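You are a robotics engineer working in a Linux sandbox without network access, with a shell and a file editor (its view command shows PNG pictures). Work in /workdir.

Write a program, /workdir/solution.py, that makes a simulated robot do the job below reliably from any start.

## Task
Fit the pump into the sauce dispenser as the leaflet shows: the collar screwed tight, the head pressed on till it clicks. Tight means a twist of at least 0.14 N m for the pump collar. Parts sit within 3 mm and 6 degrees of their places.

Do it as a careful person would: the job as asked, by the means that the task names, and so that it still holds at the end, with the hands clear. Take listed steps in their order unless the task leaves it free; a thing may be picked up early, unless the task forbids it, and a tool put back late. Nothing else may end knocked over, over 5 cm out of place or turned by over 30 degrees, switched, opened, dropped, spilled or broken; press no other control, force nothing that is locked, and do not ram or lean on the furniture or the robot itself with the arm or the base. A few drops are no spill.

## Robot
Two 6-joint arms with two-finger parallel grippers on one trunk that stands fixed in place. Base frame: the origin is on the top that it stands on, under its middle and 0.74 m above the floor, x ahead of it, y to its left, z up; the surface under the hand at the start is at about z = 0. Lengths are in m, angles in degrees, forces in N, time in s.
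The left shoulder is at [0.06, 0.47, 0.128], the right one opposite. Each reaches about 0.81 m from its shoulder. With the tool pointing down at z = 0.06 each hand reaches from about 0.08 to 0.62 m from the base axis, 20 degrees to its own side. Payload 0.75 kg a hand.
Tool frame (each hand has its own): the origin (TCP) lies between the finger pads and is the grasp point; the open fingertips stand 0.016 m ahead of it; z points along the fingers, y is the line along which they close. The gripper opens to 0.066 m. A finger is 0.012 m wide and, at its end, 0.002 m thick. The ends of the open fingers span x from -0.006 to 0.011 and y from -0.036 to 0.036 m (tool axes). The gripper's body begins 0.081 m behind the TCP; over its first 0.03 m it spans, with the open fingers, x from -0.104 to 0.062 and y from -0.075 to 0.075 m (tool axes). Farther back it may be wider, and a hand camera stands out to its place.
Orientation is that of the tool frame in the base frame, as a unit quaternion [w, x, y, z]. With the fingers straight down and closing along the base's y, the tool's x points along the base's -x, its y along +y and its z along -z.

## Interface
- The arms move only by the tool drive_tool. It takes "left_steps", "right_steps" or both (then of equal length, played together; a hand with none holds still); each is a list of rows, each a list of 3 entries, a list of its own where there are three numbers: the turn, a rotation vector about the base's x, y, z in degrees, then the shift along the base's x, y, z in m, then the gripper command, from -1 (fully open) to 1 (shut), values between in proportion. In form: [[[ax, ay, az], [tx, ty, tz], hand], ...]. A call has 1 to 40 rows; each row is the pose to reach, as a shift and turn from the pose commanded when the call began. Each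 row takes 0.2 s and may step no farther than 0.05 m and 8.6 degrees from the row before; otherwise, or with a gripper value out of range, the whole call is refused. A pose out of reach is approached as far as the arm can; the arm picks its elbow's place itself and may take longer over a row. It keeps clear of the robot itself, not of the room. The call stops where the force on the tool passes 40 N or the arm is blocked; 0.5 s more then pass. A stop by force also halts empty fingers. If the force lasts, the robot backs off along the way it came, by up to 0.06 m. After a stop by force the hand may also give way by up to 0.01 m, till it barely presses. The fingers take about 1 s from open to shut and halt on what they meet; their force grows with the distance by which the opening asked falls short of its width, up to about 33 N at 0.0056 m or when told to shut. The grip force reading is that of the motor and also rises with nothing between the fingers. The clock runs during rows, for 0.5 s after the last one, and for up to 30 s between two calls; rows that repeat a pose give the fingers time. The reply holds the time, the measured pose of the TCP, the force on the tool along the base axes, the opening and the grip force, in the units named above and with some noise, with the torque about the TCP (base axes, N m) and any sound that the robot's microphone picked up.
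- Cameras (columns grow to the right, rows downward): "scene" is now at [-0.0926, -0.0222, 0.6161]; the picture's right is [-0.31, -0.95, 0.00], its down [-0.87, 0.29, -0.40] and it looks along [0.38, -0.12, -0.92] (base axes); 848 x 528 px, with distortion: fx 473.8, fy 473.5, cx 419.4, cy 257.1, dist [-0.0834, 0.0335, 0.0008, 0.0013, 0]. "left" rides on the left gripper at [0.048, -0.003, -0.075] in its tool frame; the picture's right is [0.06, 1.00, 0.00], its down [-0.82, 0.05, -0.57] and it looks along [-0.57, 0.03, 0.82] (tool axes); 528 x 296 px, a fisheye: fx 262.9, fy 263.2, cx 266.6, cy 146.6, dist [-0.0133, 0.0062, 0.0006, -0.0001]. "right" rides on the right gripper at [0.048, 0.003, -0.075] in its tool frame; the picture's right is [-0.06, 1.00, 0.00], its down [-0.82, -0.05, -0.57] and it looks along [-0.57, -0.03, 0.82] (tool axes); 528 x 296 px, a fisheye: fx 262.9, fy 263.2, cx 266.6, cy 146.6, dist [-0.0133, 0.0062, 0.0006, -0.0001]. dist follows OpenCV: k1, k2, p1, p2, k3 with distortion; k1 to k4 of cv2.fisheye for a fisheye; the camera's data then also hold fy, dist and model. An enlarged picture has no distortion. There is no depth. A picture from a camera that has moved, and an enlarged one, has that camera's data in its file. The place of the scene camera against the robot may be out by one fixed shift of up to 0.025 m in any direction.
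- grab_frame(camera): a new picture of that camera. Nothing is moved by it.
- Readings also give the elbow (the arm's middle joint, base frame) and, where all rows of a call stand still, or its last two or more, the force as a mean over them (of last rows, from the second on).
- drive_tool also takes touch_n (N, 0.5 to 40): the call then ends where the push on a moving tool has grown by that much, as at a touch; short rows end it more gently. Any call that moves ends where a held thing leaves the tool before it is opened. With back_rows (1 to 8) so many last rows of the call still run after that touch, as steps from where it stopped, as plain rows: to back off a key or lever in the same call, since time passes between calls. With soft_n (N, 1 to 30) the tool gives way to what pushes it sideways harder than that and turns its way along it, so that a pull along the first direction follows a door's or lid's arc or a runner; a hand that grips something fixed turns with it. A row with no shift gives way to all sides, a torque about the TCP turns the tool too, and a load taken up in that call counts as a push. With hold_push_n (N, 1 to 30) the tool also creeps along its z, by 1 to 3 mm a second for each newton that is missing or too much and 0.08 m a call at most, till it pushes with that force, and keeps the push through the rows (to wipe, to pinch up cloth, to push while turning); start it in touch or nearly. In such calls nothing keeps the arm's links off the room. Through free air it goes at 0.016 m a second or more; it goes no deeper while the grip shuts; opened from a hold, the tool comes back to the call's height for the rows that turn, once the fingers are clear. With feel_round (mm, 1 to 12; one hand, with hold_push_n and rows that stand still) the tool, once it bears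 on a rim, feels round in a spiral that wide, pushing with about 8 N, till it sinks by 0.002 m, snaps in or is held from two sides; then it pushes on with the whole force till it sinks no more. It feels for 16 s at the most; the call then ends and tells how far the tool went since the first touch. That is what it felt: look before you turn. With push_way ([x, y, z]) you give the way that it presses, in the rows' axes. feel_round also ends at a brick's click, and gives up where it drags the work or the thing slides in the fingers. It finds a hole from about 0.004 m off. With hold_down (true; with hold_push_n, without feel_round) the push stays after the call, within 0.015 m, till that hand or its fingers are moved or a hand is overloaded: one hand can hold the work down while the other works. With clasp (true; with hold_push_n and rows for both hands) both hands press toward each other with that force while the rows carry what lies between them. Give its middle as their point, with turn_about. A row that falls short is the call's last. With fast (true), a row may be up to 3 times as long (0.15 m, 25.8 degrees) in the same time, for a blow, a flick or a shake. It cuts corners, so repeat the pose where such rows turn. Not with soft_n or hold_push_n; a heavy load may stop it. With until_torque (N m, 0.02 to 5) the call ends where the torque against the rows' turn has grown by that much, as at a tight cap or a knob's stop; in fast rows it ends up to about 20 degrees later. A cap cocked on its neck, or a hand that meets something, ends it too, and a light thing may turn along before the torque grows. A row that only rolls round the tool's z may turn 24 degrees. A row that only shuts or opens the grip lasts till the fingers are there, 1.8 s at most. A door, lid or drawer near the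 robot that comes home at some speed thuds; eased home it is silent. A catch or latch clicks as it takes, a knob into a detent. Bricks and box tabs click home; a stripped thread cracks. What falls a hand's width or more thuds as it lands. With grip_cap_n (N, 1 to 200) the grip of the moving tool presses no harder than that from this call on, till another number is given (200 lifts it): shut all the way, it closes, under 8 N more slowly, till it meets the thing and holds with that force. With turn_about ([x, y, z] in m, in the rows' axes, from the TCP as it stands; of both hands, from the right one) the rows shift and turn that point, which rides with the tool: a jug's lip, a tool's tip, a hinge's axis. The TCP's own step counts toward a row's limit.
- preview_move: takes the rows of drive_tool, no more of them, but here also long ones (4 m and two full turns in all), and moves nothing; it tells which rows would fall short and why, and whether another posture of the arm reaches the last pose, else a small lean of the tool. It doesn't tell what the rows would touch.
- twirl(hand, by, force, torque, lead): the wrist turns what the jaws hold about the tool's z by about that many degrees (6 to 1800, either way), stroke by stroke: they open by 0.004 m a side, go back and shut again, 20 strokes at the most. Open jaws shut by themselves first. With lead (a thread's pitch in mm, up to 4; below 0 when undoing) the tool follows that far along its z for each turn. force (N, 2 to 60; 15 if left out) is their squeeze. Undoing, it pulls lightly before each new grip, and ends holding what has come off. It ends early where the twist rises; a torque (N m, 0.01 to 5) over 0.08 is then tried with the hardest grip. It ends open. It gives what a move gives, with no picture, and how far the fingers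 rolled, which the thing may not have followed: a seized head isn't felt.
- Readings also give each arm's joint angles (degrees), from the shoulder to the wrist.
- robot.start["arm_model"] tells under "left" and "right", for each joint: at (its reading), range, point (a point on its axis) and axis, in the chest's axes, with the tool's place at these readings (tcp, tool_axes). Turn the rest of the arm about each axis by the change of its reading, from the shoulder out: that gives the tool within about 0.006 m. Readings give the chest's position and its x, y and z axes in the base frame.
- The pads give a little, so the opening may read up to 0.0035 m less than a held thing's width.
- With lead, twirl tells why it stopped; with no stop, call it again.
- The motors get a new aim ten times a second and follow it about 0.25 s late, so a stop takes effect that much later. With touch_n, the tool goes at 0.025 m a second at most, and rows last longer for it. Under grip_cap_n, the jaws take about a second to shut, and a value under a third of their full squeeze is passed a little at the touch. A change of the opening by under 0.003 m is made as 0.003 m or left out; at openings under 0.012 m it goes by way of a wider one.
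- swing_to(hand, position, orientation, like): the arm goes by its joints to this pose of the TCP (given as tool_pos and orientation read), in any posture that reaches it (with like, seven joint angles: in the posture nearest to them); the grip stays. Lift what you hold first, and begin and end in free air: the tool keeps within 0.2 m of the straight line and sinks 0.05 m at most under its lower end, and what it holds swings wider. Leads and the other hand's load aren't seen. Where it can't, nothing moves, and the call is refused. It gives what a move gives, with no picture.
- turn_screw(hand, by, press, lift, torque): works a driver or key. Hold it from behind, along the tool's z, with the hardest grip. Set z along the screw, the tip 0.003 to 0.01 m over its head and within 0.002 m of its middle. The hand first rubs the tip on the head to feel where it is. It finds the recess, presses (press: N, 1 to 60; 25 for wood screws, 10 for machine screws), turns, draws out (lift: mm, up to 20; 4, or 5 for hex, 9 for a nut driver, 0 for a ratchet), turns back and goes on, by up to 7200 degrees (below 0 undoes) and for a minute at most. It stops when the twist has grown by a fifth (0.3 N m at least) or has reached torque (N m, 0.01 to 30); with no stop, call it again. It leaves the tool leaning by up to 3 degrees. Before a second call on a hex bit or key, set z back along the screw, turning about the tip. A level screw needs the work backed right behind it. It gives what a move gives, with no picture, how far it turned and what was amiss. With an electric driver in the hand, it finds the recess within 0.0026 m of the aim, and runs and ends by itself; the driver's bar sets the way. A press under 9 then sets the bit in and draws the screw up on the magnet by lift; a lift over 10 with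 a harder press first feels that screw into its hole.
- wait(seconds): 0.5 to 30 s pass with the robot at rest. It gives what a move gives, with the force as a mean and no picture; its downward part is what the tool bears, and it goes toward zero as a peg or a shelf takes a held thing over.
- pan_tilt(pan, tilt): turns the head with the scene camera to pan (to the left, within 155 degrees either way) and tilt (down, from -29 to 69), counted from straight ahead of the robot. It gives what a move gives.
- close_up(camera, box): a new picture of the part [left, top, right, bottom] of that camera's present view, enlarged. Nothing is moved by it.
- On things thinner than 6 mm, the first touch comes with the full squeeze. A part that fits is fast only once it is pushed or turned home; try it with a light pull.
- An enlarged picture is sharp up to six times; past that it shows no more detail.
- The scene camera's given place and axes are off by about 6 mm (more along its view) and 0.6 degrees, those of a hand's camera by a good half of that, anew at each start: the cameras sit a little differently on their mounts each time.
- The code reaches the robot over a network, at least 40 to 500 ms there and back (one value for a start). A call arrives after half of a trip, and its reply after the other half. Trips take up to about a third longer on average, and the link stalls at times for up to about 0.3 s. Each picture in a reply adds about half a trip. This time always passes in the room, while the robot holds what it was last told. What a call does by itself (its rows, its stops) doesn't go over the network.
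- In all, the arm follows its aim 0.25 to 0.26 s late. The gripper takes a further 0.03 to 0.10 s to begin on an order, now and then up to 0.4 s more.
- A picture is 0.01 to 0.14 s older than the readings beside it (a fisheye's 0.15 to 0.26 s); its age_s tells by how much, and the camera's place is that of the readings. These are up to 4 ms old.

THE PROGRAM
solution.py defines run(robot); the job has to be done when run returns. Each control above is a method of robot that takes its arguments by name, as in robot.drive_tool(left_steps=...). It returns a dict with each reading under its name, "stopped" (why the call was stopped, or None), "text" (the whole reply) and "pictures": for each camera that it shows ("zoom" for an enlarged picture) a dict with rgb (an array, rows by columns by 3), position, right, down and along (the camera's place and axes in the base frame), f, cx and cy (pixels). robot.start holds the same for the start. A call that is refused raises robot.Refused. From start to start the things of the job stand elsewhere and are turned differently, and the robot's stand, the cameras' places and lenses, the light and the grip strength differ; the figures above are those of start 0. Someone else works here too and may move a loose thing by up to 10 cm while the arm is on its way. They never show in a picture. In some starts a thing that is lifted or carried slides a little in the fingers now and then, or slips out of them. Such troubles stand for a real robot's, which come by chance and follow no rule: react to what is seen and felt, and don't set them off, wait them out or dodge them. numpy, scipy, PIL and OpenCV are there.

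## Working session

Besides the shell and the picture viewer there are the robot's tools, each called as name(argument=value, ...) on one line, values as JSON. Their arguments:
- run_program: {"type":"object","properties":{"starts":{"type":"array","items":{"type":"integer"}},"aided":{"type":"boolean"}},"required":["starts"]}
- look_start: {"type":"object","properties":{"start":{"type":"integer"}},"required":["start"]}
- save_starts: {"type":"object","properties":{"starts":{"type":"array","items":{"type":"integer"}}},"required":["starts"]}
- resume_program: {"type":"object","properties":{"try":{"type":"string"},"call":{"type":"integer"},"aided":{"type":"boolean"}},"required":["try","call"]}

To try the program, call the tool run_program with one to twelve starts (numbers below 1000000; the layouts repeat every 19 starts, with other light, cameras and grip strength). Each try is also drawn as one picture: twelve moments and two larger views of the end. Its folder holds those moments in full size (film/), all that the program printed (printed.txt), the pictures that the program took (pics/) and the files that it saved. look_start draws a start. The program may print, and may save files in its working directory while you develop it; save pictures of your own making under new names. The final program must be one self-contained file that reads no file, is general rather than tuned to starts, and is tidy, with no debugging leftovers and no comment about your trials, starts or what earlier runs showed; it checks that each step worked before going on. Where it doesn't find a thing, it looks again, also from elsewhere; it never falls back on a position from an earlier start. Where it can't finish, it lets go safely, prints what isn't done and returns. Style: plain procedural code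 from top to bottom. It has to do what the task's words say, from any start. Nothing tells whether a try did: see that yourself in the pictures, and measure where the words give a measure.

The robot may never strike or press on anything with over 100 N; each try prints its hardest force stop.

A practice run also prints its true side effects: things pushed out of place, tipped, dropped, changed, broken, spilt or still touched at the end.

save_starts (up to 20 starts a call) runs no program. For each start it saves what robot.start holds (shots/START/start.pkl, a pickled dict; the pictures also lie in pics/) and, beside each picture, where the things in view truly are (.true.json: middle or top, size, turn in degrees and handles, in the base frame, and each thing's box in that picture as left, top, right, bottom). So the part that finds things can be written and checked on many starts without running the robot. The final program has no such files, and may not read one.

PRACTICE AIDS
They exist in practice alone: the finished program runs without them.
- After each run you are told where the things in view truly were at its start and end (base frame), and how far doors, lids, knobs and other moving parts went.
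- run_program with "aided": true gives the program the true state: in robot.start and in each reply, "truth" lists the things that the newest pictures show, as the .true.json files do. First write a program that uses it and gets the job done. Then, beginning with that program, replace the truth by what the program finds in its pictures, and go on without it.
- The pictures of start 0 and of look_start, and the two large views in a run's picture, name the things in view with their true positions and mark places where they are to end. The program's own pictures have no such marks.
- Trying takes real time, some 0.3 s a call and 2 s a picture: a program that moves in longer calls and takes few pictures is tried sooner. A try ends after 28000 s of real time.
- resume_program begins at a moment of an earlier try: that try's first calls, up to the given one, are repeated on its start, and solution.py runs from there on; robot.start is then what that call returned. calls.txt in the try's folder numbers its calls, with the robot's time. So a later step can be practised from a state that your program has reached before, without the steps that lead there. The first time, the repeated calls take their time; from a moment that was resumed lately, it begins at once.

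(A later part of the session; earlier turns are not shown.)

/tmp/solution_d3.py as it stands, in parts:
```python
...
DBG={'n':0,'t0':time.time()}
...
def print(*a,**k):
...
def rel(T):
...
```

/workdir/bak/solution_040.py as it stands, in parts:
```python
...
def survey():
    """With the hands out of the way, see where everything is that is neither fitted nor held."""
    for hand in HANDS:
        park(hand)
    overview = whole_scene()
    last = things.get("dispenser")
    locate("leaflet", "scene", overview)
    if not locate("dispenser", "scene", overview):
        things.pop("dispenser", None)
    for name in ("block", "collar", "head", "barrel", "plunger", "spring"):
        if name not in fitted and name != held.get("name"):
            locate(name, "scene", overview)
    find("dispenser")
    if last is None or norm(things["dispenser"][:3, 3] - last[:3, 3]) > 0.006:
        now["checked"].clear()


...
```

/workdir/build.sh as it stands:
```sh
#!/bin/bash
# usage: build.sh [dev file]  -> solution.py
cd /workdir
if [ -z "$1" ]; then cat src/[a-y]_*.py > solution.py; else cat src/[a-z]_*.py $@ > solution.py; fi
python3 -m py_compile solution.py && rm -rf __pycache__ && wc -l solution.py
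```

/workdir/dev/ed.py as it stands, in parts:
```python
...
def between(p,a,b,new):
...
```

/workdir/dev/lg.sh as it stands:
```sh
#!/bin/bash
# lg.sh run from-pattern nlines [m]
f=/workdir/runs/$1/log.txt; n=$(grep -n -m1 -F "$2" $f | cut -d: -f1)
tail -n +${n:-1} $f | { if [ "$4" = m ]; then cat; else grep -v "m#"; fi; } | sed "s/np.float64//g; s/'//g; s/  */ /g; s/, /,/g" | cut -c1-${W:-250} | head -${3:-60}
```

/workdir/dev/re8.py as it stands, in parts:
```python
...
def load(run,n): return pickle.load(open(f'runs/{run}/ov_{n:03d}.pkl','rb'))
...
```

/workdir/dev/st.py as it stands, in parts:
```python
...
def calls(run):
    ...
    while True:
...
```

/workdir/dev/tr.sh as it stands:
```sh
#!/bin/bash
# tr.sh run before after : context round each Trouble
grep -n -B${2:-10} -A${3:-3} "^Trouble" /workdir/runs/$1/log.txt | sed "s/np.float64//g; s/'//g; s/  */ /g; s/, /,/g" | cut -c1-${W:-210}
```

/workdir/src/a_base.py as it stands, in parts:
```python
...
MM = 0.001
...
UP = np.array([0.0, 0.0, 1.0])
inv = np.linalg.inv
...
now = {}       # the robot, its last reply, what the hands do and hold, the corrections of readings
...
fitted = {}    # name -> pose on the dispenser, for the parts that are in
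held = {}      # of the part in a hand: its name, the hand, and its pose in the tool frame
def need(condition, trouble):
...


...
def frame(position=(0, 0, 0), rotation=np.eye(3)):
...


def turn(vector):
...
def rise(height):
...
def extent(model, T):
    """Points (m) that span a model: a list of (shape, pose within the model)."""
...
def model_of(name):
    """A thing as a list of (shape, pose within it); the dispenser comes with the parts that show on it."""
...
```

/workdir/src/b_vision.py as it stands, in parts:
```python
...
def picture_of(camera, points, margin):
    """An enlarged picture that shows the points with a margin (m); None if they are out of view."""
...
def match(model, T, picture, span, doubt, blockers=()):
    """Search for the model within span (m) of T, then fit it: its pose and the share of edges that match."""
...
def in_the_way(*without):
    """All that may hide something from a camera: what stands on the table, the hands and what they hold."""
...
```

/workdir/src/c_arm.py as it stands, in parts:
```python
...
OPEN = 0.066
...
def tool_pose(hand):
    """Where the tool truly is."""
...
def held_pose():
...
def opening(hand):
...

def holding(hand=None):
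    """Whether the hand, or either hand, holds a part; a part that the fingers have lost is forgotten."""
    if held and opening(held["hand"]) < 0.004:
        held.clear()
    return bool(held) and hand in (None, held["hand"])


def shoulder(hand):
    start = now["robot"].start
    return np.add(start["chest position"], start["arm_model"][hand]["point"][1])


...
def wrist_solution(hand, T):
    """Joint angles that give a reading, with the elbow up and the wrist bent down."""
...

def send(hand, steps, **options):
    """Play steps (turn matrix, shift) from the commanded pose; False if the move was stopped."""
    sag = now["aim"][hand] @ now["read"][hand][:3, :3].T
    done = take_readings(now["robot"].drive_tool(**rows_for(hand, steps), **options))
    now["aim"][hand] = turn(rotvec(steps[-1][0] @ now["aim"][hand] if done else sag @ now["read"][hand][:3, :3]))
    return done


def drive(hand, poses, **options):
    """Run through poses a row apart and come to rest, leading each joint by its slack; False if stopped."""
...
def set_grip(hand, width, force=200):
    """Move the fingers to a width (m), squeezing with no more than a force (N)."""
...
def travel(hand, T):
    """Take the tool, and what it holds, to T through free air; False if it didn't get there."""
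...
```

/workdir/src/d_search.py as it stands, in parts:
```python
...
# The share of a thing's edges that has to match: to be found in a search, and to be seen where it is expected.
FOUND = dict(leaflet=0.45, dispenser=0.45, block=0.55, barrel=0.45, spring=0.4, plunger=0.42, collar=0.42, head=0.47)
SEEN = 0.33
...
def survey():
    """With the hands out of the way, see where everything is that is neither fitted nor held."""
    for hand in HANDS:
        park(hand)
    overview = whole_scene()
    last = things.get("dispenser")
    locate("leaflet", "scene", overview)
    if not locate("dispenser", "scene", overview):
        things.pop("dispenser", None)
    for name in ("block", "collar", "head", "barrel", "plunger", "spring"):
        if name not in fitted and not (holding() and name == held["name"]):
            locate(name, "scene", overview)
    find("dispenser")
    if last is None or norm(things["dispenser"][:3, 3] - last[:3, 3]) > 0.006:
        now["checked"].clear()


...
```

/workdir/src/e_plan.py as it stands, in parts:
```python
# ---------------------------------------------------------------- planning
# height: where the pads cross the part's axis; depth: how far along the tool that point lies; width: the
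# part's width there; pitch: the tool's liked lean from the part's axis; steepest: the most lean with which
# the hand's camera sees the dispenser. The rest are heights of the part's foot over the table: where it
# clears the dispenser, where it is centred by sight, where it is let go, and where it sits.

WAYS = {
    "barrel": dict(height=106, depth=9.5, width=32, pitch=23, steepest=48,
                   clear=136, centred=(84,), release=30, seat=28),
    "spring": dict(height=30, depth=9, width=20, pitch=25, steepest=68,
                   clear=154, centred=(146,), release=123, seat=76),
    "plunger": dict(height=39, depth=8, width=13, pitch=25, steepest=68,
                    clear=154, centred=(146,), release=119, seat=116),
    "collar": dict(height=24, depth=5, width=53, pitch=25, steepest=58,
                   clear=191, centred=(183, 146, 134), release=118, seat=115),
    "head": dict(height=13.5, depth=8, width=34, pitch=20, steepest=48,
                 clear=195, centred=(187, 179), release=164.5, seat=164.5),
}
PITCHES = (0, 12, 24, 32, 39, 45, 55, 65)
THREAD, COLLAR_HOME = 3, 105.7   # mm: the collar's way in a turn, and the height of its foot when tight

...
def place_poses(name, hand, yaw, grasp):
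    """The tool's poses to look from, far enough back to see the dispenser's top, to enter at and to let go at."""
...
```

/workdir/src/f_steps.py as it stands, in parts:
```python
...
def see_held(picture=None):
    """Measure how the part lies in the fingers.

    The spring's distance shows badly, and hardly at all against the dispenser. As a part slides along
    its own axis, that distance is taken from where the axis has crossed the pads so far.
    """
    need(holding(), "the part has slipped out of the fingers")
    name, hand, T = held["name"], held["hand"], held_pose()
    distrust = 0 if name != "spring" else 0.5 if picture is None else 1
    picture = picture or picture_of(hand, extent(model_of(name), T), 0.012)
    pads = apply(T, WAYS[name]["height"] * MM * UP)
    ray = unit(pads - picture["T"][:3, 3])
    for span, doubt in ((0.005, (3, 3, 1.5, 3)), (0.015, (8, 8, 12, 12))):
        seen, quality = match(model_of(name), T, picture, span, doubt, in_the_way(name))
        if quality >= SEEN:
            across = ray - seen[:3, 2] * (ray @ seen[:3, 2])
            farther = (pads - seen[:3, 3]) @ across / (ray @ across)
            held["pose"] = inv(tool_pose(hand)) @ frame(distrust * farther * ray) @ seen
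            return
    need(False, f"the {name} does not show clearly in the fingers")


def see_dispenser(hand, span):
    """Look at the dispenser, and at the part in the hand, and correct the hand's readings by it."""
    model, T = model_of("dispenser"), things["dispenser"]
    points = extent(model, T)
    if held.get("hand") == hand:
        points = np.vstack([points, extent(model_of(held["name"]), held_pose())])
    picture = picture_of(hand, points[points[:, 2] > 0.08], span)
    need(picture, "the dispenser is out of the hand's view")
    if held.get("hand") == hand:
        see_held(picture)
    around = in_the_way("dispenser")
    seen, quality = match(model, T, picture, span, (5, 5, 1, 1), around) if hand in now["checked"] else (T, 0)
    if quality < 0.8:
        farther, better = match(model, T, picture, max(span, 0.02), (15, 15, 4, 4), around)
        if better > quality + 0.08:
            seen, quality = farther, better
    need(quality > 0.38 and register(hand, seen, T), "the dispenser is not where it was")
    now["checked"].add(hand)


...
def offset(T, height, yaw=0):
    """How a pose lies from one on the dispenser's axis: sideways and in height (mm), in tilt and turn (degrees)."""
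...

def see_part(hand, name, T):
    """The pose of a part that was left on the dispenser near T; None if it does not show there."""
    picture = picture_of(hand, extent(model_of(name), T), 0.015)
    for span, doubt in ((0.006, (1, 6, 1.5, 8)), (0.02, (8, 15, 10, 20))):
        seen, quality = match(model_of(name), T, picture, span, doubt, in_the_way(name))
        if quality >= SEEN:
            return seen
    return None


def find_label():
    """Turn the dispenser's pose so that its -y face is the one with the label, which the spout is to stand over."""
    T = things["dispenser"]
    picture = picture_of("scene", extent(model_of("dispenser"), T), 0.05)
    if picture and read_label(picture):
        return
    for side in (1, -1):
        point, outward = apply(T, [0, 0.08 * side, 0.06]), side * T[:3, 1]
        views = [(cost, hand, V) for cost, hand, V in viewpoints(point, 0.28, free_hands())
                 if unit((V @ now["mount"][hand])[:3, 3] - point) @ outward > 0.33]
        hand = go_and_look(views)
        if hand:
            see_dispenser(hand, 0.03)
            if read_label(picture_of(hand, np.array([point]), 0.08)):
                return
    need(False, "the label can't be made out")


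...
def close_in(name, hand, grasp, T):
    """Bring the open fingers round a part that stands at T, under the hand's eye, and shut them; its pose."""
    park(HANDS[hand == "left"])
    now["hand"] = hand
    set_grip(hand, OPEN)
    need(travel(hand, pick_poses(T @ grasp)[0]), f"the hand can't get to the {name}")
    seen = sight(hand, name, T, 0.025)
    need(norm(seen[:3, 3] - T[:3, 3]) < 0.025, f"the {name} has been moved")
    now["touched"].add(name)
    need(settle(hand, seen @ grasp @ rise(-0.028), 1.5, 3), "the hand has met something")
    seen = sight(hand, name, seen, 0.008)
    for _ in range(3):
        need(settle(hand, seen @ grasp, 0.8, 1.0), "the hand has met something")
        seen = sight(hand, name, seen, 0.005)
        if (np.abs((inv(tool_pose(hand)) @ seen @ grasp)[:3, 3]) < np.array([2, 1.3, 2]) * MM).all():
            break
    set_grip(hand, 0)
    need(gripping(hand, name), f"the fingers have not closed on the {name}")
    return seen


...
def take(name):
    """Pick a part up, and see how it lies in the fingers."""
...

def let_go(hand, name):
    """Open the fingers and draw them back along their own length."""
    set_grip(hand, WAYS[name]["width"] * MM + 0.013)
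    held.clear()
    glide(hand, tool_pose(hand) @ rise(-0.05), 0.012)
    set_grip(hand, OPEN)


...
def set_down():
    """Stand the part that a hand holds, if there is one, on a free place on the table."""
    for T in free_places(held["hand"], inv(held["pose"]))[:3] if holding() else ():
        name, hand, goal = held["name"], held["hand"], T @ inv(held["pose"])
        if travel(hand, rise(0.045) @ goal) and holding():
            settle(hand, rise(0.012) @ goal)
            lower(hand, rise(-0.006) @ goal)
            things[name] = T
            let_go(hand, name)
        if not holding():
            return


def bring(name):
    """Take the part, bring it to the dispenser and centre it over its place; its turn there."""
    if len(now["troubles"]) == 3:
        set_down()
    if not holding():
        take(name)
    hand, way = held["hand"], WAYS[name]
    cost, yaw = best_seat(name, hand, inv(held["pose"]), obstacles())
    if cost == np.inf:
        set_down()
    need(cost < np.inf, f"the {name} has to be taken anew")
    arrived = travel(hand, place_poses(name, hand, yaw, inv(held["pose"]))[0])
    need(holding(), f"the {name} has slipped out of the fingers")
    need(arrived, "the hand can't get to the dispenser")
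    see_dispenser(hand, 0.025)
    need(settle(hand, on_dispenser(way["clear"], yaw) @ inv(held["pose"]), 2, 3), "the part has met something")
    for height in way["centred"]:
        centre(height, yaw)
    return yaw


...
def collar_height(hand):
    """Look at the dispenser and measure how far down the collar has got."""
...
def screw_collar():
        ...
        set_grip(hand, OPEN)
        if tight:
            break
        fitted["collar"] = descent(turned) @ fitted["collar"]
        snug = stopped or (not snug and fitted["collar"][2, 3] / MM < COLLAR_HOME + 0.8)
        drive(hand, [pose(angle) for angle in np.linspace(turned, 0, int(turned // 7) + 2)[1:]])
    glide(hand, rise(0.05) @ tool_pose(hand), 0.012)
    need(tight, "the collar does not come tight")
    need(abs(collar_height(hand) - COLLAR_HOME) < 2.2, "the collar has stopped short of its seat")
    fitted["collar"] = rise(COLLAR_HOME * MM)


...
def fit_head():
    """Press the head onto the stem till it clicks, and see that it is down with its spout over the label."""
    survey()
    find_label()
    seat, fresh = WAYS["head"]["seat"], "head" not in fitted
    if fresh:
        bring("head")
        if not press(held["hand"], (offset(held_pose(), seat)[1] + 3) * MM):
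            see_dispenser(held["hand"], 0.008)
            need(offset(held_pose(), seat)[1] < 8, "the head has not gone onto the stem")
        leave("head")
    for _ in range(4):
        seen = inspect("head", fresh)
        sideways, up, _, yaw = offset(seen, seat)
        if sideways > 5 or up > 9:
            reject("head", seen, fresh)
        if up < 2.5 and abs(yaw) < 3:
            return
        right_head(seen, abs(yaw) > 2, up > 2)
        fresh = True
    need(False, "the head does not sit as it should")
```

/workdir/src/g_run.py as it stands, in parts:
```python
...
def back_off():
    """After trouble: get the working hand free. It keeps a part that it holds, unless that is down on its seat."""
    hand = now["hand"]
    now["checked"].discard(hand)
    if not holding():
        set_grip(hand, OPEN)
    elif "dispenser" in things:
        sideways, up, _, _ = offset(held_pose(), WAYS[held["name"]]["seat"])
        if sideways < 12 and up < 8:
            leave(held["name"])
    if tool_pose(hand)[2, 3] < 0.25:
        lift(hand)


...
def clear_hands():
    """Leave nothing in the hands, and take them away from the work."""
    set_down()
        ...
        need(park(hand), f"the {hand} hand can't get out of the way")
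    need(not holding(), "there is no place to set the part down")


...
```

```bash
cd /workdir && python3 - <<'EOF'
from dev.ed import *
between(C,'def holding(hand=None):','def shoulder(','''def holding(hand):
    return held.get("hand") == hand


def check_hold():
    """Report it if the fingers have lost their part. One that fell over the neck is looked for in its seat first."""
    name = held.get("name")
    if held and opening(held["hand"]) < WAYS[name]["width"] * MM / 2:
        if "dispenser" in things and offset(held_pose(), 0)[0] < 20:
            fitted[name] = rise(WAYS[name]["seat"] * MM)
        held.clear()
        need(False, f"the {name} has slipped out of the fingers")


''')
sub(C,'''if done else sag @ now["read"][hand][:3, :3]))
    return done''','''if done else sag @ now["read"][hand][:3, :3]))
    if not done:
        now["ordered"][hand] = wrist_solution(hand, now["read"][hand])
    check_hold()
    return done''')
sub(C,'''**options):
            now["ordered"][hand] = wrist_solution(hand, now["read"][hand])
            return False''','''**options):
            return False''')
sub(D,'''if name not in fitted and not (holding() and name == held["name"]):''','''if name not in fitted and name != held.get("name"):''')
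sub(F,'''    need(holding(), "the part has slipped out of the fingers")
''','')
sub(F,'''    if held.get("hand") == hand:
        points''','''    if holding(hand):
        points''')
sub(F,'''    if held.get("hand") == hand:
        see_held''','''    if holding(hand):
        see_held''')
sub(F,'''    set_grip(hand, WAYS[name]["width"] * MM + 0.013)
    held.clear()
''','''    held.clear()
    set_grip(hand, WAYS[name]["width"] * MM + 0.013)
''')
sub(F,'''[:3] if holding() else ():''','''[:3] if held else ():''')
sub(F,'''        if travel(hand, rise(0.045) @ goal) and holding():''','''        if travel(hand, rise(0.045) @ goal):''')
sub(F,'''            let_go(hand, name)
        if not holding():
            return
''','''            let_go(hand, name)
            return
''')
sub(F,'''    if not holding():
        take(name)''','''    if not held:
        take(name)''')
sub(F,'''    arrived = travel(hand, place_poses(name, hand, yaw, inv(held["pose"]))[0])
    need(holding(), f"the {name} has slipped out of the fingers")
    need(arrived, "the hand can't get to the dispenser")
''','''    need(travel(hand, place_poses(name, hand, yaw, inv(held["pose"]))[0]), "the hand can't get to the dispenser")
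''')
sub(F,'''        if (np.abs((inv(tool_pose(hand)) @ seen @ grasp)[:3, 3]) < np.array([2, 1.3, 2]) * MM).all():
            break
''','''        error = np.abs((inv(tool_pose(hand)) @ seen @ grasp)[:3, 3]) / MM
        if (error < [2, 1.3, 2]).all():
            break
    need((error < [5, 4, 6]).all(), f"the fingers don't get round the {name}")
''')
sub(G,'''    if not holding():
        set_grip''','''    if not held:
        set_grip''')
sub(G,'''need(not holding(), "there''','''need(not held, "there''')
EOF
grep -n "holding(" src/*.py | cut -c1-150; sed -n '/^def back_off/,/^def attempt/p' src/g_run.py; W=200 dev/lg.sh 042_start103 "> take ['spring']" 14 m
```

```text
src/c_arm.py:48:def holding(hand):
src/c_arm.py:288:        load = extent(model_of(held["name"]), held["pose"])[::20] if holding(hand) else None
src/d_search.py:176:    return [hand for hand in HANDS if not holding(hand)]
src/f_steps.py:44:    if holding(hand):
src/f_steps.py:48:    if holding(hand):
def back_off():
    """After trouble: get the working hand free. It keeps a part that it holds, unless that is down on its seat."""
    hand = now["hand"]
    now["checked"].discard(hand)
    if not held:
        set_grip(hand, OPEN)
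    elif "dispenser" in things:
        sideways, up, _, _ = offset(held_pose(), WAYS[held["name"]]["seat"])
        if sideways < 12 and up < 8:
            leave(held["name"])
    if tool_pose(hand)[2, 3] < 0.25:
        lift(hand)


def attempt(step, *arguments):
> take [spring] call 79 t=107 real=317
 < within_reach [right] True
 < best_grip [spring] (right,24,[77.0,46.0,53.0,4.0,57.0,-9.0])
> check_hand [right] call 80 t=107 real=322
 m#34 right disp+barr q 0.65 d [9.8,5.4,1.7] rot [0.0,-1.6,-1.0] t=120 (1.0s)
 < see_dispenser [right,0.03] skew [5.6,-1.9,-2.0] [-1.6 0.8 -0.4] p [309.3,-56.3,252.3] F [-4.2,-8.3,-3.2] tw -0.034 w 66.1/0 q6 -1
 m#35 right spri q 0.58 d [-2.2,1.5,-2.3] rot [-0.1,-0.2,0.0] t=125 (0.8s)
 m#36 right spri q 0.58 d [0.1,-0.1,-0.4] rot [-0.0,-0.0,-0.0] t=130 (0.3s)
 m#37 right spri q 0.48 d [-0.0,0.2,-0.0] rot [-0.0,0.0,-0.0] t=139 (0.2s)
 m#38 right spri q 0.48 d [0.1,0.3,-0.4] rot [-0.0,-0.1,0.0] t=147 (0.2s)
 < close_in [spring,right] err [2.6,0.3,5.5] [-0. 0.2 -0.2] p [185.1,153.5,68.1] F [0.2,-4.4,1.0] tw -0.047 w 18.5/30 q6 -6
 m#39 right spri q 0.43 d [0.3,-0.5,0.5] rot [-0.1,0.5,0.0] t=152 (0.2s)
 m#40 right spri q 0.42 d [0.5,1.7,-2.2] rot [-0.5,0.7,0.0] t=156 (0.2s)
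 m#41 right disp+barr q 0.63 d [-0.5,-0.6,-0.1] rot [-0.3,-0.1,0.3] t=156 (0.7s)
```

```bash
cd /workdir && cat > dev/d5.py <<'EOF'


_centre=centre
def centre(height,yaw):
    name,hand=held['name'],held['hand']
    early=now['robot'].start['pictures']['scene']['rgb'].sum()%2
    if not early: _centre(height,yaw)
    if name not in DBG:
        DBG[name]=1; print('DROP',name,early,rel(held_pose()))
        for g in (float(1-2*(WAYS[name]['width']*MM+0.006)/OPEN),):
            now['robot'].drive_tool(**{hand+'_steps':[[[0,0,0],[0,0,0],g]]*4})
        glide_away=[[[0,0,0],[0,0,0.02],g],[[0,0,0],[0,0,0.03],g]]
        if name in('head','collar'): now['robot'].drive_tool(**{hand+'_steps':glide_away})
        set_grip(hand,0)
    if early: _centre(height,yaw)
EOF
./build.sh dev/d5.py
```

```text
1693 solution.py
```

run_program(starts=[3,10,5,7,12,16], aided=true)

```text
start 3: the program ran to its end; ended at 774 s after 445 calls; force stops 0; side effects: none; picture: runs/047_start3/film.png
truly, at the start (base frame, m): sauce dispenser middle [0.2, -0.08, 0.06], turned 157.0 degrees; pump barrel middle [0.296, 0.26, 0.056], turned 175.0 degrees; pump spring middle [0.309, 0.144, 0.046], turned -66.0 degrees; pump plunger middle [0.333, 0.089, 0.055], turned -66.0 degrees; pump collar middle [0.345, -0.256, 0.019], turned 42.0 degrees; pump head middle [0.356, -0.386, 0.012], turned -18.0 degrees; pump parts block middle [0.309, 0.144, 0.018], turned -66.0 degrees; pump leaflet middle [0.529, 0.182, 0.133], turned -97.0 degrees
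truly, at the end (base frame, m): sauce dispenser middle [0.2, -0.08, 0.06], turned 157.0 degrees; pump barrel middle [0.2, -0.08, 0.084], turned 136.0 degrees; pump spring middle [0.2, -0.079, 0.096], turned -50.0 degrees; pump plunger middle [0.2, -0.081, 0.145], turned -63.0 degrees; pump collar middle [0.2, -0.08, 0.125], turned 23.0 degrees; pump head middle [0.212, -0.054, 0.181], turned 155.0 degrees; pump leaflet middle [0.529, 0.182, 0.133], turned -97.0 degrees
Trouble: the barrel has slipped out of the fingers.
Trouble: the spring has slipped out of the fingers.
Trouble: the plunger has slipped out of the fingers.
Trouble: the collar has slipped out of the fingers.
Trouble: the head has slipped out of the fingers.
Trouble: the dispenser is not to be found.
Trouble: the dispenser is not to be found.
Trouble: the dispenser is not to be found.
Trouble: the dispenser is not to be found.
Trouble: the dispenser is not to be found.
Not done: pressing the head on.

start 10: the program ran to its end; ended at 518 s after 270 calls; force stops 0; side effects: none; picture: runs/047_start10/film.png
truly, at the start (base frame, m): sauce dispenser middle [0.227, -0.015, 0.06], turned 89.0 degrees; pump barrel middle [0.099, 0.305, 0.056], turned -109.0 degrees; pump spring middle [0.145, 0.204, 0.046], turned -73.0 degrees; pump plunger middle [0.163, 0.146, 0.055], turned -73.0 degrees; pump collar middle [0.433, -0.099, 0.019], turned 45.0 degrees; pump head middle [0.152, -0.208, 0.012], turned -10.0 degrees; pump leaflet middle [0.395, 0.337, 0.133], turned -99.0 degrees; pump parts block middle [0.145, 0.204, 0.018], turned -73.0 degrees
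truly, at the end (base frame, m): sauce dispenser middle [0.227, -0.015, 0.06], turned 89.0 degrees; pump barrel middle [0.227, -0.017, 0.123], turned -111.0 degrees; pump spring middle [0.145, 0.204, 0.046], turned -73.0 degrees; pump plunger middle [0.163, 0.146, 0.055], turned -73.0 degrees; pump collar middle [0.433, -0.099, 0.019], turned 45.0 degrees; pump head middle [0.152, -0.208, 0.012], turned -10.0 degrees; pump leaflet middle [0.395, 0.337, 0.133], turned -99.0 degrees
Trouble: the barrel has slipped out of the fingers.
Trouble: the barrel is not to be seen in its place.
Trouble: the barrel is not to be found.
Trouble: the barrel is not to be found.
Trouble: the barrel is not to be found.
Trouble: the barrel is not to be found.
Not done: putting the barrel in, putting the spring in, putting the plunger in, putting the collar on, screwing the collar tight, pressing the head on.

start 5: the program ran to its end; ended at 867 s after 541 calls; force stops 0; side effects: none; picture: runs/047_start5/film.png
truly, at the start (base frame, m): sauce dispenser middle [0.224, -0.083, 0.06], turned 137.0 degrees; pump spring middle [0.11, 0.141, 0.046], turned -103.0 degrees; pump plunger middle [0.097, 0.082, 0.055], turned -103.0 degrees; pump collar middle [0.045, -0.269, 0.019], turned -178.0 degrees; pump head middle [-0.078, -0.105, 0.012], turned -152.0 degrees; pump leaflet middle [0.379, 0.275, 0.133], turned -96.0 degrees
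truly, at the end (base frame, m): sauce dispenser middle [0.224, -0.083, 0.06], turned 137.0 degrees; pump plunger middle [0.225, -0.083, 0.145], turned -89.0 degrees; pump collar middle [0.224, -0.083, 0.125], turned 155.0 degrees; pump head middle [0.244, -0.062, 0.161], turned 139.0 degrees; pump leaflet middle [0.379, 0.275, 0.133], turned -96.0 degrees
Trouble: the barrel has slipped out of the fingers.
Trouble: the spring has slipped out of the fingers.
Trouble: the plunger has slipped out of the fingers.
Trouble: the collar has slipped out of the fingers.
Trouble: the collar has stopped short of its seat.
Trouble: the head has slipped out of the fingers.
Trouble: the dispenser is not to be found.
Trouble: the dispenser is not to be found.
Trouble: the dispenser is not to be found.
Trouble: the dispenser is not to be found.
Trouble: the dispenser is not to be found.
Not done: pressing the head on.

start 7: the program ran to its end; ended at 1070 s after 512 calls; force stops 0; side effects: none; picture: runs/047_start7/film.png
truly, at the start (base frame, m): sauce dispenser middle [0.367, 0.036, 0.06], turned -7.0 degrees; pump barrel middle [0.187, 0.454, 0.056], turned -32.0 degrees; pump spring middle [0.298, 0.238, 0.046], turned -93.0 degrees; pump plunger middle [0.295, 0.178, 0.055], turned -93.0 degrees; pump collar middle [0.536, -0.205, 0.019], turned -54.0 degrees; pump head middle [0.273, -0.135, 0.012], turned -119.0 degrees; pump parts block middle [0.298, 0.238, 0.018], turned -93.0 degrees; pump leaflet middle [0.58, 0.299, 0.133], turned -84.0 degrees
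truly, at the end (base frame, m): sauce dispenser middle [0.367, 0.036, 0.06], turned -7.0 degrees; pump barrel middle [0.367, 0.036, 0.084], turned 48.0 degrees; pump spring middle [0.366, 0.037, 0.096], turned -108.0 degrees; pump plunger middle [0.367, 0.036, 0.145], turned -106.0 degrees; pump collar middle [0.367, 0.036, 0.125], turned -19.0 degrees; pump head middle [0.366, 0.007, 0.177], turned -1.0 degrees; pump parts block middle [0.298, 0.238, 0.018], turned -93.0 degrees; pump leaflet middle [0.58, 0.299, 0.133], turned -84.0 degrees
Trouble: the barrel has slipped out of the fingers.
Trouble: the spring has slipped out of the fingers.
Trouble: the plunger has slipped out of the fingers.
Trouble: the collar has slipped out of the fingers.
Trouble: the head has slipped out of the fingers.
Trouble: the head is not to be seen in its place.
Trouble: the head is not to be found.
Trouble: the head is not to be found.
Trouble: the head is not to be found.
Trouble: the head is not where it was.
Not done: pressing the head on.

start 12: the program ran to its end; ended at 828 s after 502 calls; force stops 3, the hardest at 42 N; side effects: none; picture: runs/047_start12/film.png
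truly, at the start (base frame, m): sauce dispenser middle [0.157, -0.085, 0.06], turned 86.0 degrees; pump barrel middle [0.059, 0.182, 0.056], turned -16.0 degrees; pump spring middle [0.229, 0.122, 0.046], turned -69.0 degrees; pump plunger middle [0.25, 0.066, 0.055], turned -69.0 degrees; pump collar middle [0.077, -0.329, 0.019], turned -62.0 degrees; pump head middle [0.212, -0.21, 0.012], turned -82.0 degrees; pump leaflet middle [0.436, 0.181, 0.133], turned -91.0 degrees
truly, at the end (base frame, m): sauce dispenser middle [0.157, -0.085, 0.06], turned 86.0 degrees; pump spring middle [0.158, -0.086, 0.096], turned -71.0 degrees; pump plunger middle [0.157, -0.085, 0.145], turned -79.0 degrees; pump collar middle [0.157, -0.085, 0.125], turned 71.0 degrees; pump head middle [0.186, -0.089, 0.164], turned 80.0 degrees; pump leaflet middle [0.436, 0.181, 0.133], turned -91.0 degrees
Trouble: the barrel has slipped out of the fingers.
Trouble: the spring has slipped out of the fingers.
Trouble: the plunger has slipped out of the fingers.
Trouble: the collar has slipped out of the fingers.
Trouble: the head has slipped out of the fingers.
Trouble: the dispenser is not where it was.
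Trouble: the dispenser is not where it was.
Trouble: the dispenser is not where it was.
Trouble: the dispenser is not where it was.
Trouble: the dispenser is not where it was.
Not done: pressing the head on.

start 16: the program ran to its end; ended at 796 s after 481 calls; force stops 0; side effects: none; picture: runs/047_start16/film.png
truly, at the start (base frame, m): sauce dispenser middle [0.23, -0.032, 0.06], turned -122.0 degrees; pump barrel middle [0.328, 0.263, 0.056], turned 105.0 degrees; pump spring middle [0.248, 0.191, 0.046], turned -87.0 degrees; pump plunger middle [0.25, 0.131, 0.055], turned -87.0 degrees; pump collar middle [0.328, -0.2, 0.019], turned 166.0 degrees; pump head middle [0.174, -0.347, 0.012], turned 140.0 degrees; pump parts block middle [0.248, 0.191, 0.018], turned -87.0 degrees; pump leaflet middle [0.525, 0.25, 0.133], turned -81.0 degrees
truly, at the end (base frame, m): sauce dispenser middle [0.23, -0.032, 0.06], turned -122.0 degrees; pump barrel middle [0.23, -0.032, 0.084], turned 82.0 degrees; pump spring middle [0.232, -0.032, 0.096], turned -98.0 degrees; pump plunger middle [0.231, -0.033, 0.145], turned -91.0 degrees; pump collar middle [0.23, -0.032, 0.125], turned 142.0 degrees; pump head middle [0.206, -0.018, 0.181], turned -122.0 degrees; pump leaflet middle [0.525, 0.25, 0.133], turned -81.0 degrees; pump parts block middle [0.247, 0.192, 0.018], turned -87.0 degrees
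Trouble: the barrel has slipped out of the fingers.
Trouble: the spring has slipped out of the fingers.
Trouble: the plunger has slipped out of the fingers.
Trouble: the collar has slipped out of the fingers.
Trouble: the head has slipped out of the fingers.
Trouble: the dispenser is not to be found.
Trouble: the dispenser is not to be found.
Trouble: the dispenser is not to be found.
Trouble: the dispenser is not to be found.
Trouble: the dispenser is not to be found.
Not done: pressing the head on.
```

```bash
cd /workdir && for s in 3 12 7; do echo == $s; W=170 dev/lg.sh 047_start$s "DROP head" 22 m | grep -v "scene \(leaf\|bloc\)"; done; echo; grep -h "scene disp" runs/045_start11[1-9]/log.txt | awk '{print $3,$5}' | sort | awk '{a[$1]=a[$1]" "$2} END{for(k in a)print k,a[k]}'
```

```text
== 3
DROP head 1 rel [0.1,0.0,195.0] tilt [-0.1 0.4] yaw -0.3
Trouble: the head has slipped out of the fingers.
> back_off [] call 296 t=489 real=910
> fit_head [] call 298 t=493 real=914
 m#128 scene disp+barr+plun+coll+head q 0.44 d [0.1,-0.3,-0.3] rot [-0.2,-0.5,-0.1] t=497 (1.3s)
 m#129 scene disp+barr+plun+coll+head q 0.44 d [0.8,-0.9,-0.2] rot [-0.2,-0.4,-0.1] t=497 (1.2s)
 m#130 scene disp+barr+plun+coll+head q 0.43 d [0.8,-0.9,-0.3] rot [-0.2,-0.5,-0.1] t=497 (1.1s)
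 m#131 scene disp+barr+plun+coll+head q 0.28 d [-19.9,-7.4,3.6] rot [-0.2,0.2,7.5] t=497 (1.3s)
Trouble: the dispenser is not to be found.
> back_off [] call 327 t=547 real=991
> fit_head [] call 328 t=548 real=993
 m#134 scene disp+barr+plun+coll+head q 0.44 d [0.8,-0.9,-0.2] rot [-0.2,-0.5,-0.1] t=552 (1.3s)
 m#135 scene disp+barr+plun+coll+head q 0.43 d [0.8,-0.9,-0.3] rot [-0.2,-0.5,-0.1] t=552 (1.1s)
 m#136 scene disp+barr+plun+coll+head q 0.27 d [-19.9,-7.3,3.6] rot [-0.1,0.2,7.6] t=552 (1.1s)
Trouble: the dispenser is not to be found.
> back_off [] call 356 t=600 real=1068
> fit_head [] call 357 t=602 real=1069
== 12
DROP head 0 rel [0.3,-0.2,187.8] tilt [ 0.4 -0.1] yaw 0.5
Trouble: the head has slipped out of the fingers.
> back_off [] call 334 t=549 real=1024
> fit_head [] call 336 t=552 real=1027
 m#145 scene disp+barr+plun+coll+head q 0.50 d [1.0,-0.8,-1.5] rot [-0.2,-0.3,-0.1] t=557 (1.3s)
 < survey [] {leaflet: [434.2,183.0,0.0,-90],dispenser: [157.8,-84.6,0.0,86],block: [227.9,123.9,0.0,-69]}
> find_label [] call 341 t=557 real=1040
 m#147 scene disp+barr+plun+coll+head q 0.52 d [0.5,-0.2,-1.4] rot [-0.2,-0.3,0.0] t=557 (1.0s)
 < read_label [] (True,(86.20352543853136))
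> inspect [head,False] call 342 t=557 real=1043
 m#148 right disp+barr+plun+coll+head q 0.42 d [1.2,2.3,0.3] rot [-0.1,-0.5,-0.1] t=565 (1.4s)
 < see_dispenser [right,0.03] skew [2.3,-5.2,4.1] [ 1.1 1.7 -2.9] p [141.6,-101.4,210.8] F [0.3,0.4,5.0] tw -0.010 w 66.0/0 q6 39
 m#149 right head q 0.22 d [0.6,0.2,9.4] rot [2.3,-0.2,-1.2] t=565 (0.6s)
 m#150 right head q 0.60 d [0.2,0.2,9.0] rot [0.0,8.1,3.9] t=565 (0.7s)
 < see_part [right,head] (rel [0.3,-0.2,173.5] tilt [ 0.8 -8. ] yaw 3.9,[[0.186,-0.086,0.181],88.0,8,[0.162,0.199]])
> right_head [] call 345 t=565 real=1055
 < within_reach [right] True
 < best_grip [head] (right,24,[78.0,-5.0,104.0,-5.0,62.0,39.0])
> check_hand [right] call 346 t=565 real=1057
 m#151 right head q 0.69 d [0.2,-0.2,0.2] rot [-0.1,0.1,-0.4] t=572 (0.8s)
== 7
DROP head 1 rel [-1.6,0.3,196.9] tilt [0.2 0.1] yaw -0.1
Trouble: the head has slipped out of the fingers.
> back_off [] call 291 t=565 real=967
> fit_head [] call 292 t=567 real=969
 m#129 scene disp+barr+plun+coll+head q 0.46 d [0.9,0.4,-0.6] rot [-0.1,-0.3,0.1] t=572 (1.4s)
 < survey [] {leaflet: [577.7,304.1,0.0,-82],dispenser: [367.3,39.1,0.0,-6],block: [295.9,240.1,0.0,88]}
> find_label [] call 297 t=572 real=983
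 m#131 scene disp+barr+plun+coll+head q 0.47 d [0.2,0.1,-0.3] rot [-0.1,-0.2,-0.0] t=572 (1.0s)
 < read_label [] (False,(-6.340147405347812))
 m#132 left disp+barr+plun+coll+head q 0.44 d [5.3,-2.6,1.5] rot [-0.4,-0.1,1.4] t=582 (1.4s)
 m#133 left disp+barr+plun+coll+head q 0.44 d [5.5,-2.7,1.4] rot [-0.4,-0.1,1.5] t=582 (1.2s)
 < see_dispenser [left,0.03] skew [1.8,6.3,3.5] [-3.4 1.5 0.5] p [330.9,196.3,225.6] F [1.7,-0.5,4.9] tw 0.039 w 65.7/0 q6 -20
 m#134 left disp+barr+plun+coll+head q 0.74 d [0.0,0.2,1.0] rot [0.2,0.2,-0.1] t=582 (1.0s)
 < read_label [] (True,(-6.340147405347826))
> inspect [head,False] call 301 t=582 real=999
 m#135 left disp+barr+plun+coll+head q 0.42 d [0.4,1.0,-0.1] rot [0.1,-0.1,-0.3] t=588 (1.5s)
 m#136 left disp+barr+plun+coll+head q 0.42 d [0.4,1.0,-0.1] rot [0.1,-0.1,-0.3] t=588 (1.3s)
 < see_dispenser [left,0.03] skew [1.1,5.9,3.5] [-3.3 1.5 0.2] p [350.3,55.2,212.7] F [-9.8,12.7,-6.4] tw -0.046 w 65.7/0 q6 9
 m#137 left head q 0.14 d [-0.4,-1.2,7.8] rot [1.1,-0.0,-1.3] t=588 (0.6s)
 m#138 left head q 0.24 d [2.4,-1.6,6.5] rot [6.8,-11.0,4.7] t=588 (0.6s)

disp+barr+plun+coll  0.61 0.62 0.62 0.63 0.64 0.64 0.64 0.64 0.67 0.67 0.68 0.69 0.69 0.69 0.69 0.70 0.70 0.71 0.71 0.71 0.71 0.71 0.72 0.72 0.72 0.72 0.73
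disp+barr  0.71 0.71 0.71 0.72 0.72 0.72 0.73 0.73 0.73 0.74 0.74 0.74 0.75 0.75 0.76 0.76 0.77 0.77
disp  0.83 0.83 0.86 0.86 0.87 0.87 0.88 0.89 0.91
disp+barr+plun  0.64 0.65 0.65 0.65 0.66 0.68 0.68 0.69 0.69 0.69
```

```bash
cd /workdir && dev/tr.sh 047_start5 12 2 | grep -B14 -A2 "stopped short" | cut -c1-190; W=170 dev/lg.sh 047_start10 "DROP barrel" 26 m | grep -v "scene \(leaf\|bloc\|coll\|head\|plun\|spri\)"
```

```text
171-> fit_part [collar] call 216 t=275 real=505
--
222- m#123 right coll q 0.72 d [-0.2,-0.1,0.3] rot [0.4,0.4,-0.0] t=429 (0.7s)
223- < see_part [right,collar] (rel [-0.1,-0.2,104.9] tilt [0.6 0. ] yaw -0.0,[[0.224,-0.083,0.125],165.0,0,[0.106,0.144]])
224- < roll [right,3] p [224.1,-83.1,134.0] F [-0.2,-1.1,-5.8] tw 0.063 w 65.5/0 q6 -144
225- < roll [right,1.5] p [223.8,-82.8,134.4] F [1.9,6.9,-0.4] tw 0.168 w 52.3/10 q6 -143
226- < roll [right,1.5] p [223.8,-82.7,134.5] F [-1.1,-3.2,-3.7] tw 0.253 w 52.3/10 q6 -142
227- < roll [right,1.5] p [223.8,-82.8,134.7] F [-0.8,2.7,-2.0] tw 0.312 w 52.3/10 q6 -140
228- < roll [right,1.5] p [223.8,-82.8,134.7] F [1.0,1.3,0.0] tw 0.331 w 52.3/11 q6 -139
229- m#124 right disp+barr+plun+coll q 0.61 d [0.1,1.8,1.4] rot [0.5,-0.2,-0.0] t=447 (0.9s)
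230- m#125 right disp+barr+plun+coll q 0.61 d [0.1,1.8,1.4] rot [0.5,-0.2,-0.0] t=447 (1.1s)
231- < see_dispenser [right,0.006] skew [1.3,-5.0,0.7] [ 0. 1.4 -3.7] p [224.8,-82.7,184.5] F [2.4,7.1,-0.5] tw 0.048 w 66.0/0 q6 -137
232- m#126 right coll q 0.70 d [-0.3,-0.5,-1.7] rot [-0.3,0.2,0.0] t=447 (0.6s)
233- < see_part [right,collar] (rel [0.1,-0.6,103.2] tilt [-0. 0.4] yaw 0.0,[[0.224,-0.083,0.125],162.0,0,[0.106,0.144]])
234:Trouble: the collar has stopped short of its seat.
235-> back_off [] call 297 t=447 real=853
236-> screw_collar [] call 299 t=453 real=856
DROP barrel 1 rel [1.7,-0.4,133.6] tilt [-0.1 0.1] yaw -89.6
Trouble: the barrel has slipped out of the fingers.
> back_off [] call 44 t=65 real=117
> fit_part [barrel] call 45 t=67 real=119
 m#20 scene disp+barr q 0.46 d [0.3,-0.1,-0.5] rot [-0.2,-0.4,-0.0] t=72 (0.9s)
 < survey [] {leaflet: [395.9,335.5,0.0,-99],dispenser: [228.1,-17.3,0.0,88],block: [147.4,202.4,0.0,106],collar: [433.6,-103.0,0.0,0],head: [155.6,-182.8,0.0,-9],plunger
> inspect [barrel,False] call 54 t=72 real=142
 m#26 left disp+barr q 0.42 d [0.8,-0.6,1.5] rot [0.0,-0.1,0.1] t=84 (0.9s)
 < see_dispenser [left,0.03] skew [6.7,8.4,4.1] [-0. 3.2 3.6] p [204.3,0.6,213.6] F [-3.4,10.7,-2.3] tw 0.003 w 66.0/0 q6 35
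 m#27 left barr q 0.20 d [-0.9,0.5,0.7] rot [-2.4,-3.1,-0.1] t=84 (0.5s)
 m#28 left barr q 0.22 d [1.9,-2.6,-3.4] rot [-4.6,-3.4,-0.0] t=84 (0.5s)
 < see_part [left,barrel] (None,[[0.227,-0.017,0.123],-111.0,9,[0.063,0.183]])
 m#29 right disp+barr q 0.42 d [2.6,-2.0,-2.5] rot [-1.0,-0.5,1.4] t=95 (1.0s)
 < see_dispenser [right,0.03] skew [1.2,0.7,-2.5] [-0.6 -0.7 1.6] p [219.5,-40.3,215.7] F [-3.8,-10.7,-3.1] tw -0.022 w 66.0/0 q6 -7
 m#30 right barr q 0.18 d [-0.6,-1.4,6.9] rot [4.2,-1.7,-0.0] t=95 (0.6s)
 m#31 right barr q 0.20 d [6.3,15.7,5.8] rot [2.5,1.0,0.0] t=95 (0.6s)
 < see_part [right,barrel] (None,[[0.227,-0.017,0.123],-111.0,9,[0.063,0.183]])
Trouble: the barrel is not to be seen in its place.
> back_off [] call 61 t=95 real=169
> fit_part [barrel] call 62 t=99 real=171
```

```bash
cd /workdir && cat > /tmp/h.py <<'EOF'
import pickle,glob,re
for s in (3,5,7,12,16):
    f=open(f'runs/047_start{s}/calls.pkl','rb'); last=None; out=[]
    while True:
        try: n,k,kw,r=pickle.load(f)
        except EOFError: break
        for t in r.get('truth') or ():
            if 'head' in t['name'] and t['centre'][2]>0.1:
                v=(t['centre'],t['tilt'],t['foot_top_z'])
                if v!=last: out.append((n,)+v); last=v
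    print(s,out[-3:])
EOF
python3 /tmp/h.py; cat runs/0[34]*/log.txt | grep "scene disp" | awk '$5<0.5{print $3,$5}' | sort | uniq -c | awk '{a[$2]=a[$2]" "$3"x"$1} END{for(k in a)print k,a[k]}'; python3 -m dev.ov 3 450 047_start7 138 047_start12 150 047_start10 28
```

```text
3 [(292, [0.213, -0.053, 0.209], 0, [0.196, 0.221]), (293, [0.212, -0.056, 0.207], 0, [0.195, 0.219]), (294, [0.212, -0.054, 0.181], 8, [0.163, 0.199])]
5 [(386, [0.243, -0.063, 0.198], 1, [0.186, 0.211]), (387, [0.243, -0.063, 0.199], 1, [0.186, 0.211]), (388, [0.244, -0.062, 0.161], 48, [0.12, 0.203])]
7 [(288, [0.363, 0.008, 0.209], 1, [0.197, 0.221]), (289, [0.364, 0.007, 0.177], 15, [0.153, 0.201]), (503, [0.366, 0.007, 0.177], 15, [0.153, 0.201])]
12 [(455, [0.185, -0.089, 0.163], 34, [0.127, 0.199]), (456, [0.185, -0.088, 0.164], 34, [0.128, 0.2]), (457, [0.186, -0.089, 0.164], 36, [0.127, 0.201])]
16 [(330, [0.206, -0.02, 0.196], 0, [0.183, 0.208]), (331, [0.208, -0.018, 0.2], 0, [0.187, 0.212]), (333, [0.206, -0.018, 0.181], 7, [0.163, 0.199])]
disp+barr+plun+coll  0.05x1 0.06x1 0.43x3
disp+barr  0.46x1
disp+barr+plun+coll+head  0.25x5 0.27x2 0.28x4 0.43x10 0.44x17 0.45x7 0.46x1 0.47x3 0.48x2 0.49x4
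disp  0.17x1 0.25x2
disp+barr+plun  0.02x1 0.40x1 0.41x1
```

View /workdir/pics/m.png

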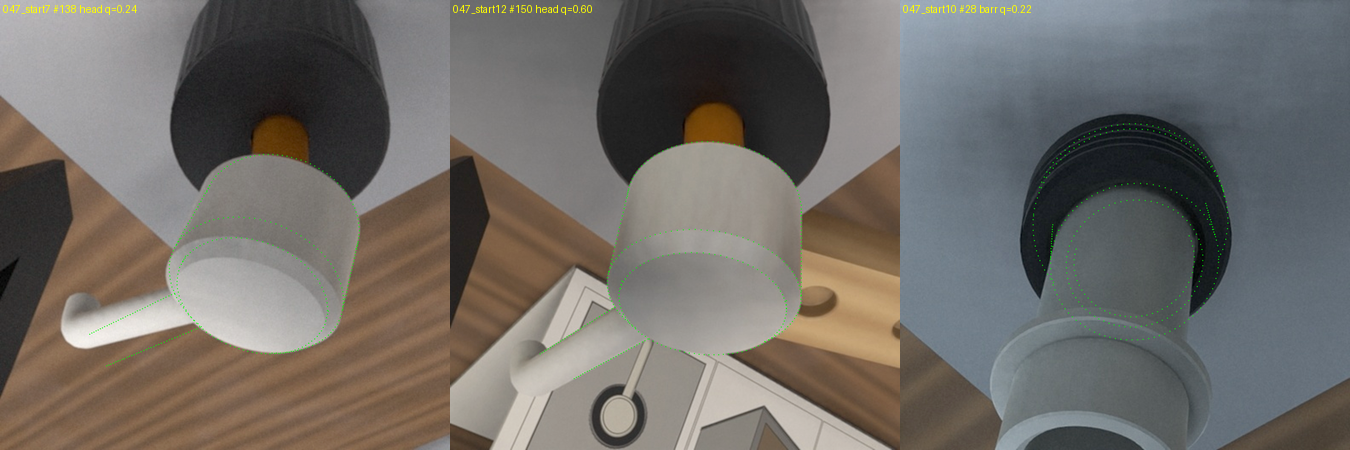

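```bash
cd /workdir && python3 - <<'EOF'
from dev.ed import *
between(F,'def see_part(','def find_label(','''def see_part(hand, name, T):
    """The pose of a part that was left on the dispenser, near T or stuck above it; None if it does not show there."""
    model, around = model_of(name), in_the_way(name)
    seen, quality = match(model, T, picture_of(hand, extent(model, T), 0.015), 0.006, (1, 6, 1.5, 8), around)
    if quality < SEEN:
        poses = [T] + [T @ frame(up * MM * UP, turn([tip, 0, 0])) for up, tip in WAYS[name]["stuck"]]
        picture = picture_of(hand, np.vstack([extent(model, pose) for pose in poses]), 0.02)
        seen, quality = max((match(model, pose, picture, 0.02, (8, 15, 10, 20), around) for pose in poses),
                            key=lambda found: found[1])
    return seen if quality >= SEEN else None


''')
between(P,'# height: where the pads','PITCHES =','''# height: where the pads cross the part's axis; depth: how far along the tool that point lies; width: the
# part's width there; pitch: the tool's liked lean from the part's axis; steepest: the most lean with which
# the hand's camera sees the dispenser. Next come heights of the part's foot over the table: where it clears
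# the dispenser, where it is centred by sight, where it is let go, and where it sits. stuck: how much higher,
# and tipped by how much, it may rest when it has not gone home.

WAYS = {
    "barrel": dict(height=106, depth=9.5, width=32, pitch=23, steepest=48,
                   clear=136, centred=(84,), release=30, seat=28, stuck=[(22, 0), (42, 0)]),
    "spring": dict(height=30, depth=9, width=20, pitch=25, steepest=68,
                   clear=154, centred=(146,), release=123, seat=76, stuck=[(62, 0)]),
    "plunger": dict(height=39, depth=8, width=13, pitch=25, steepest=68,
                    clear=154, centred=(146,), release=119, seat=116, stuck=[(22, 0)]),
    "collar": dict(height=24, depth=5, width=53, pitch=25, steepest=58,
                   clear=191, centred=(183, 146, 134), release=118, seat=115, stuck=[(15, 0)]),
    "head": dict(height=13.5, depth=8, width=34, pitch=20, steepest=48,
                 clear=195, centred=(187, 179), release=164.5, seat=164.5, stuck=[(9, 15), (9, 30), (9, 45)]),
}
''')
sub(F,'''need(quality > 0.38 and register''','''need(quality >= SEEN and register''')
sub(D,'''dispenser=0.45, block''','''dispenser=0.36, block''')
sub(F,'''need(abs(collar_height(hand) - COLLAR_HOME) < 2.2,''','''need(collar_height(hand) < COLLAR_HOME + 2.2,''')
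sub(F,'''        sideways, up, _, yaw = offset(seen, seat)
        if sideways > 5 or up > 9:''','''        sideways, up, tilt, yaw = offset(seen, seat)
        if sideways > 5 or up > 7 or tilt > 5:''')
EOF
./build.sh dev/d5.py; awk 'length>120{print FILENAME": "FNR}' src/[a-y]*.py
```

```text
1696 solution.py
```

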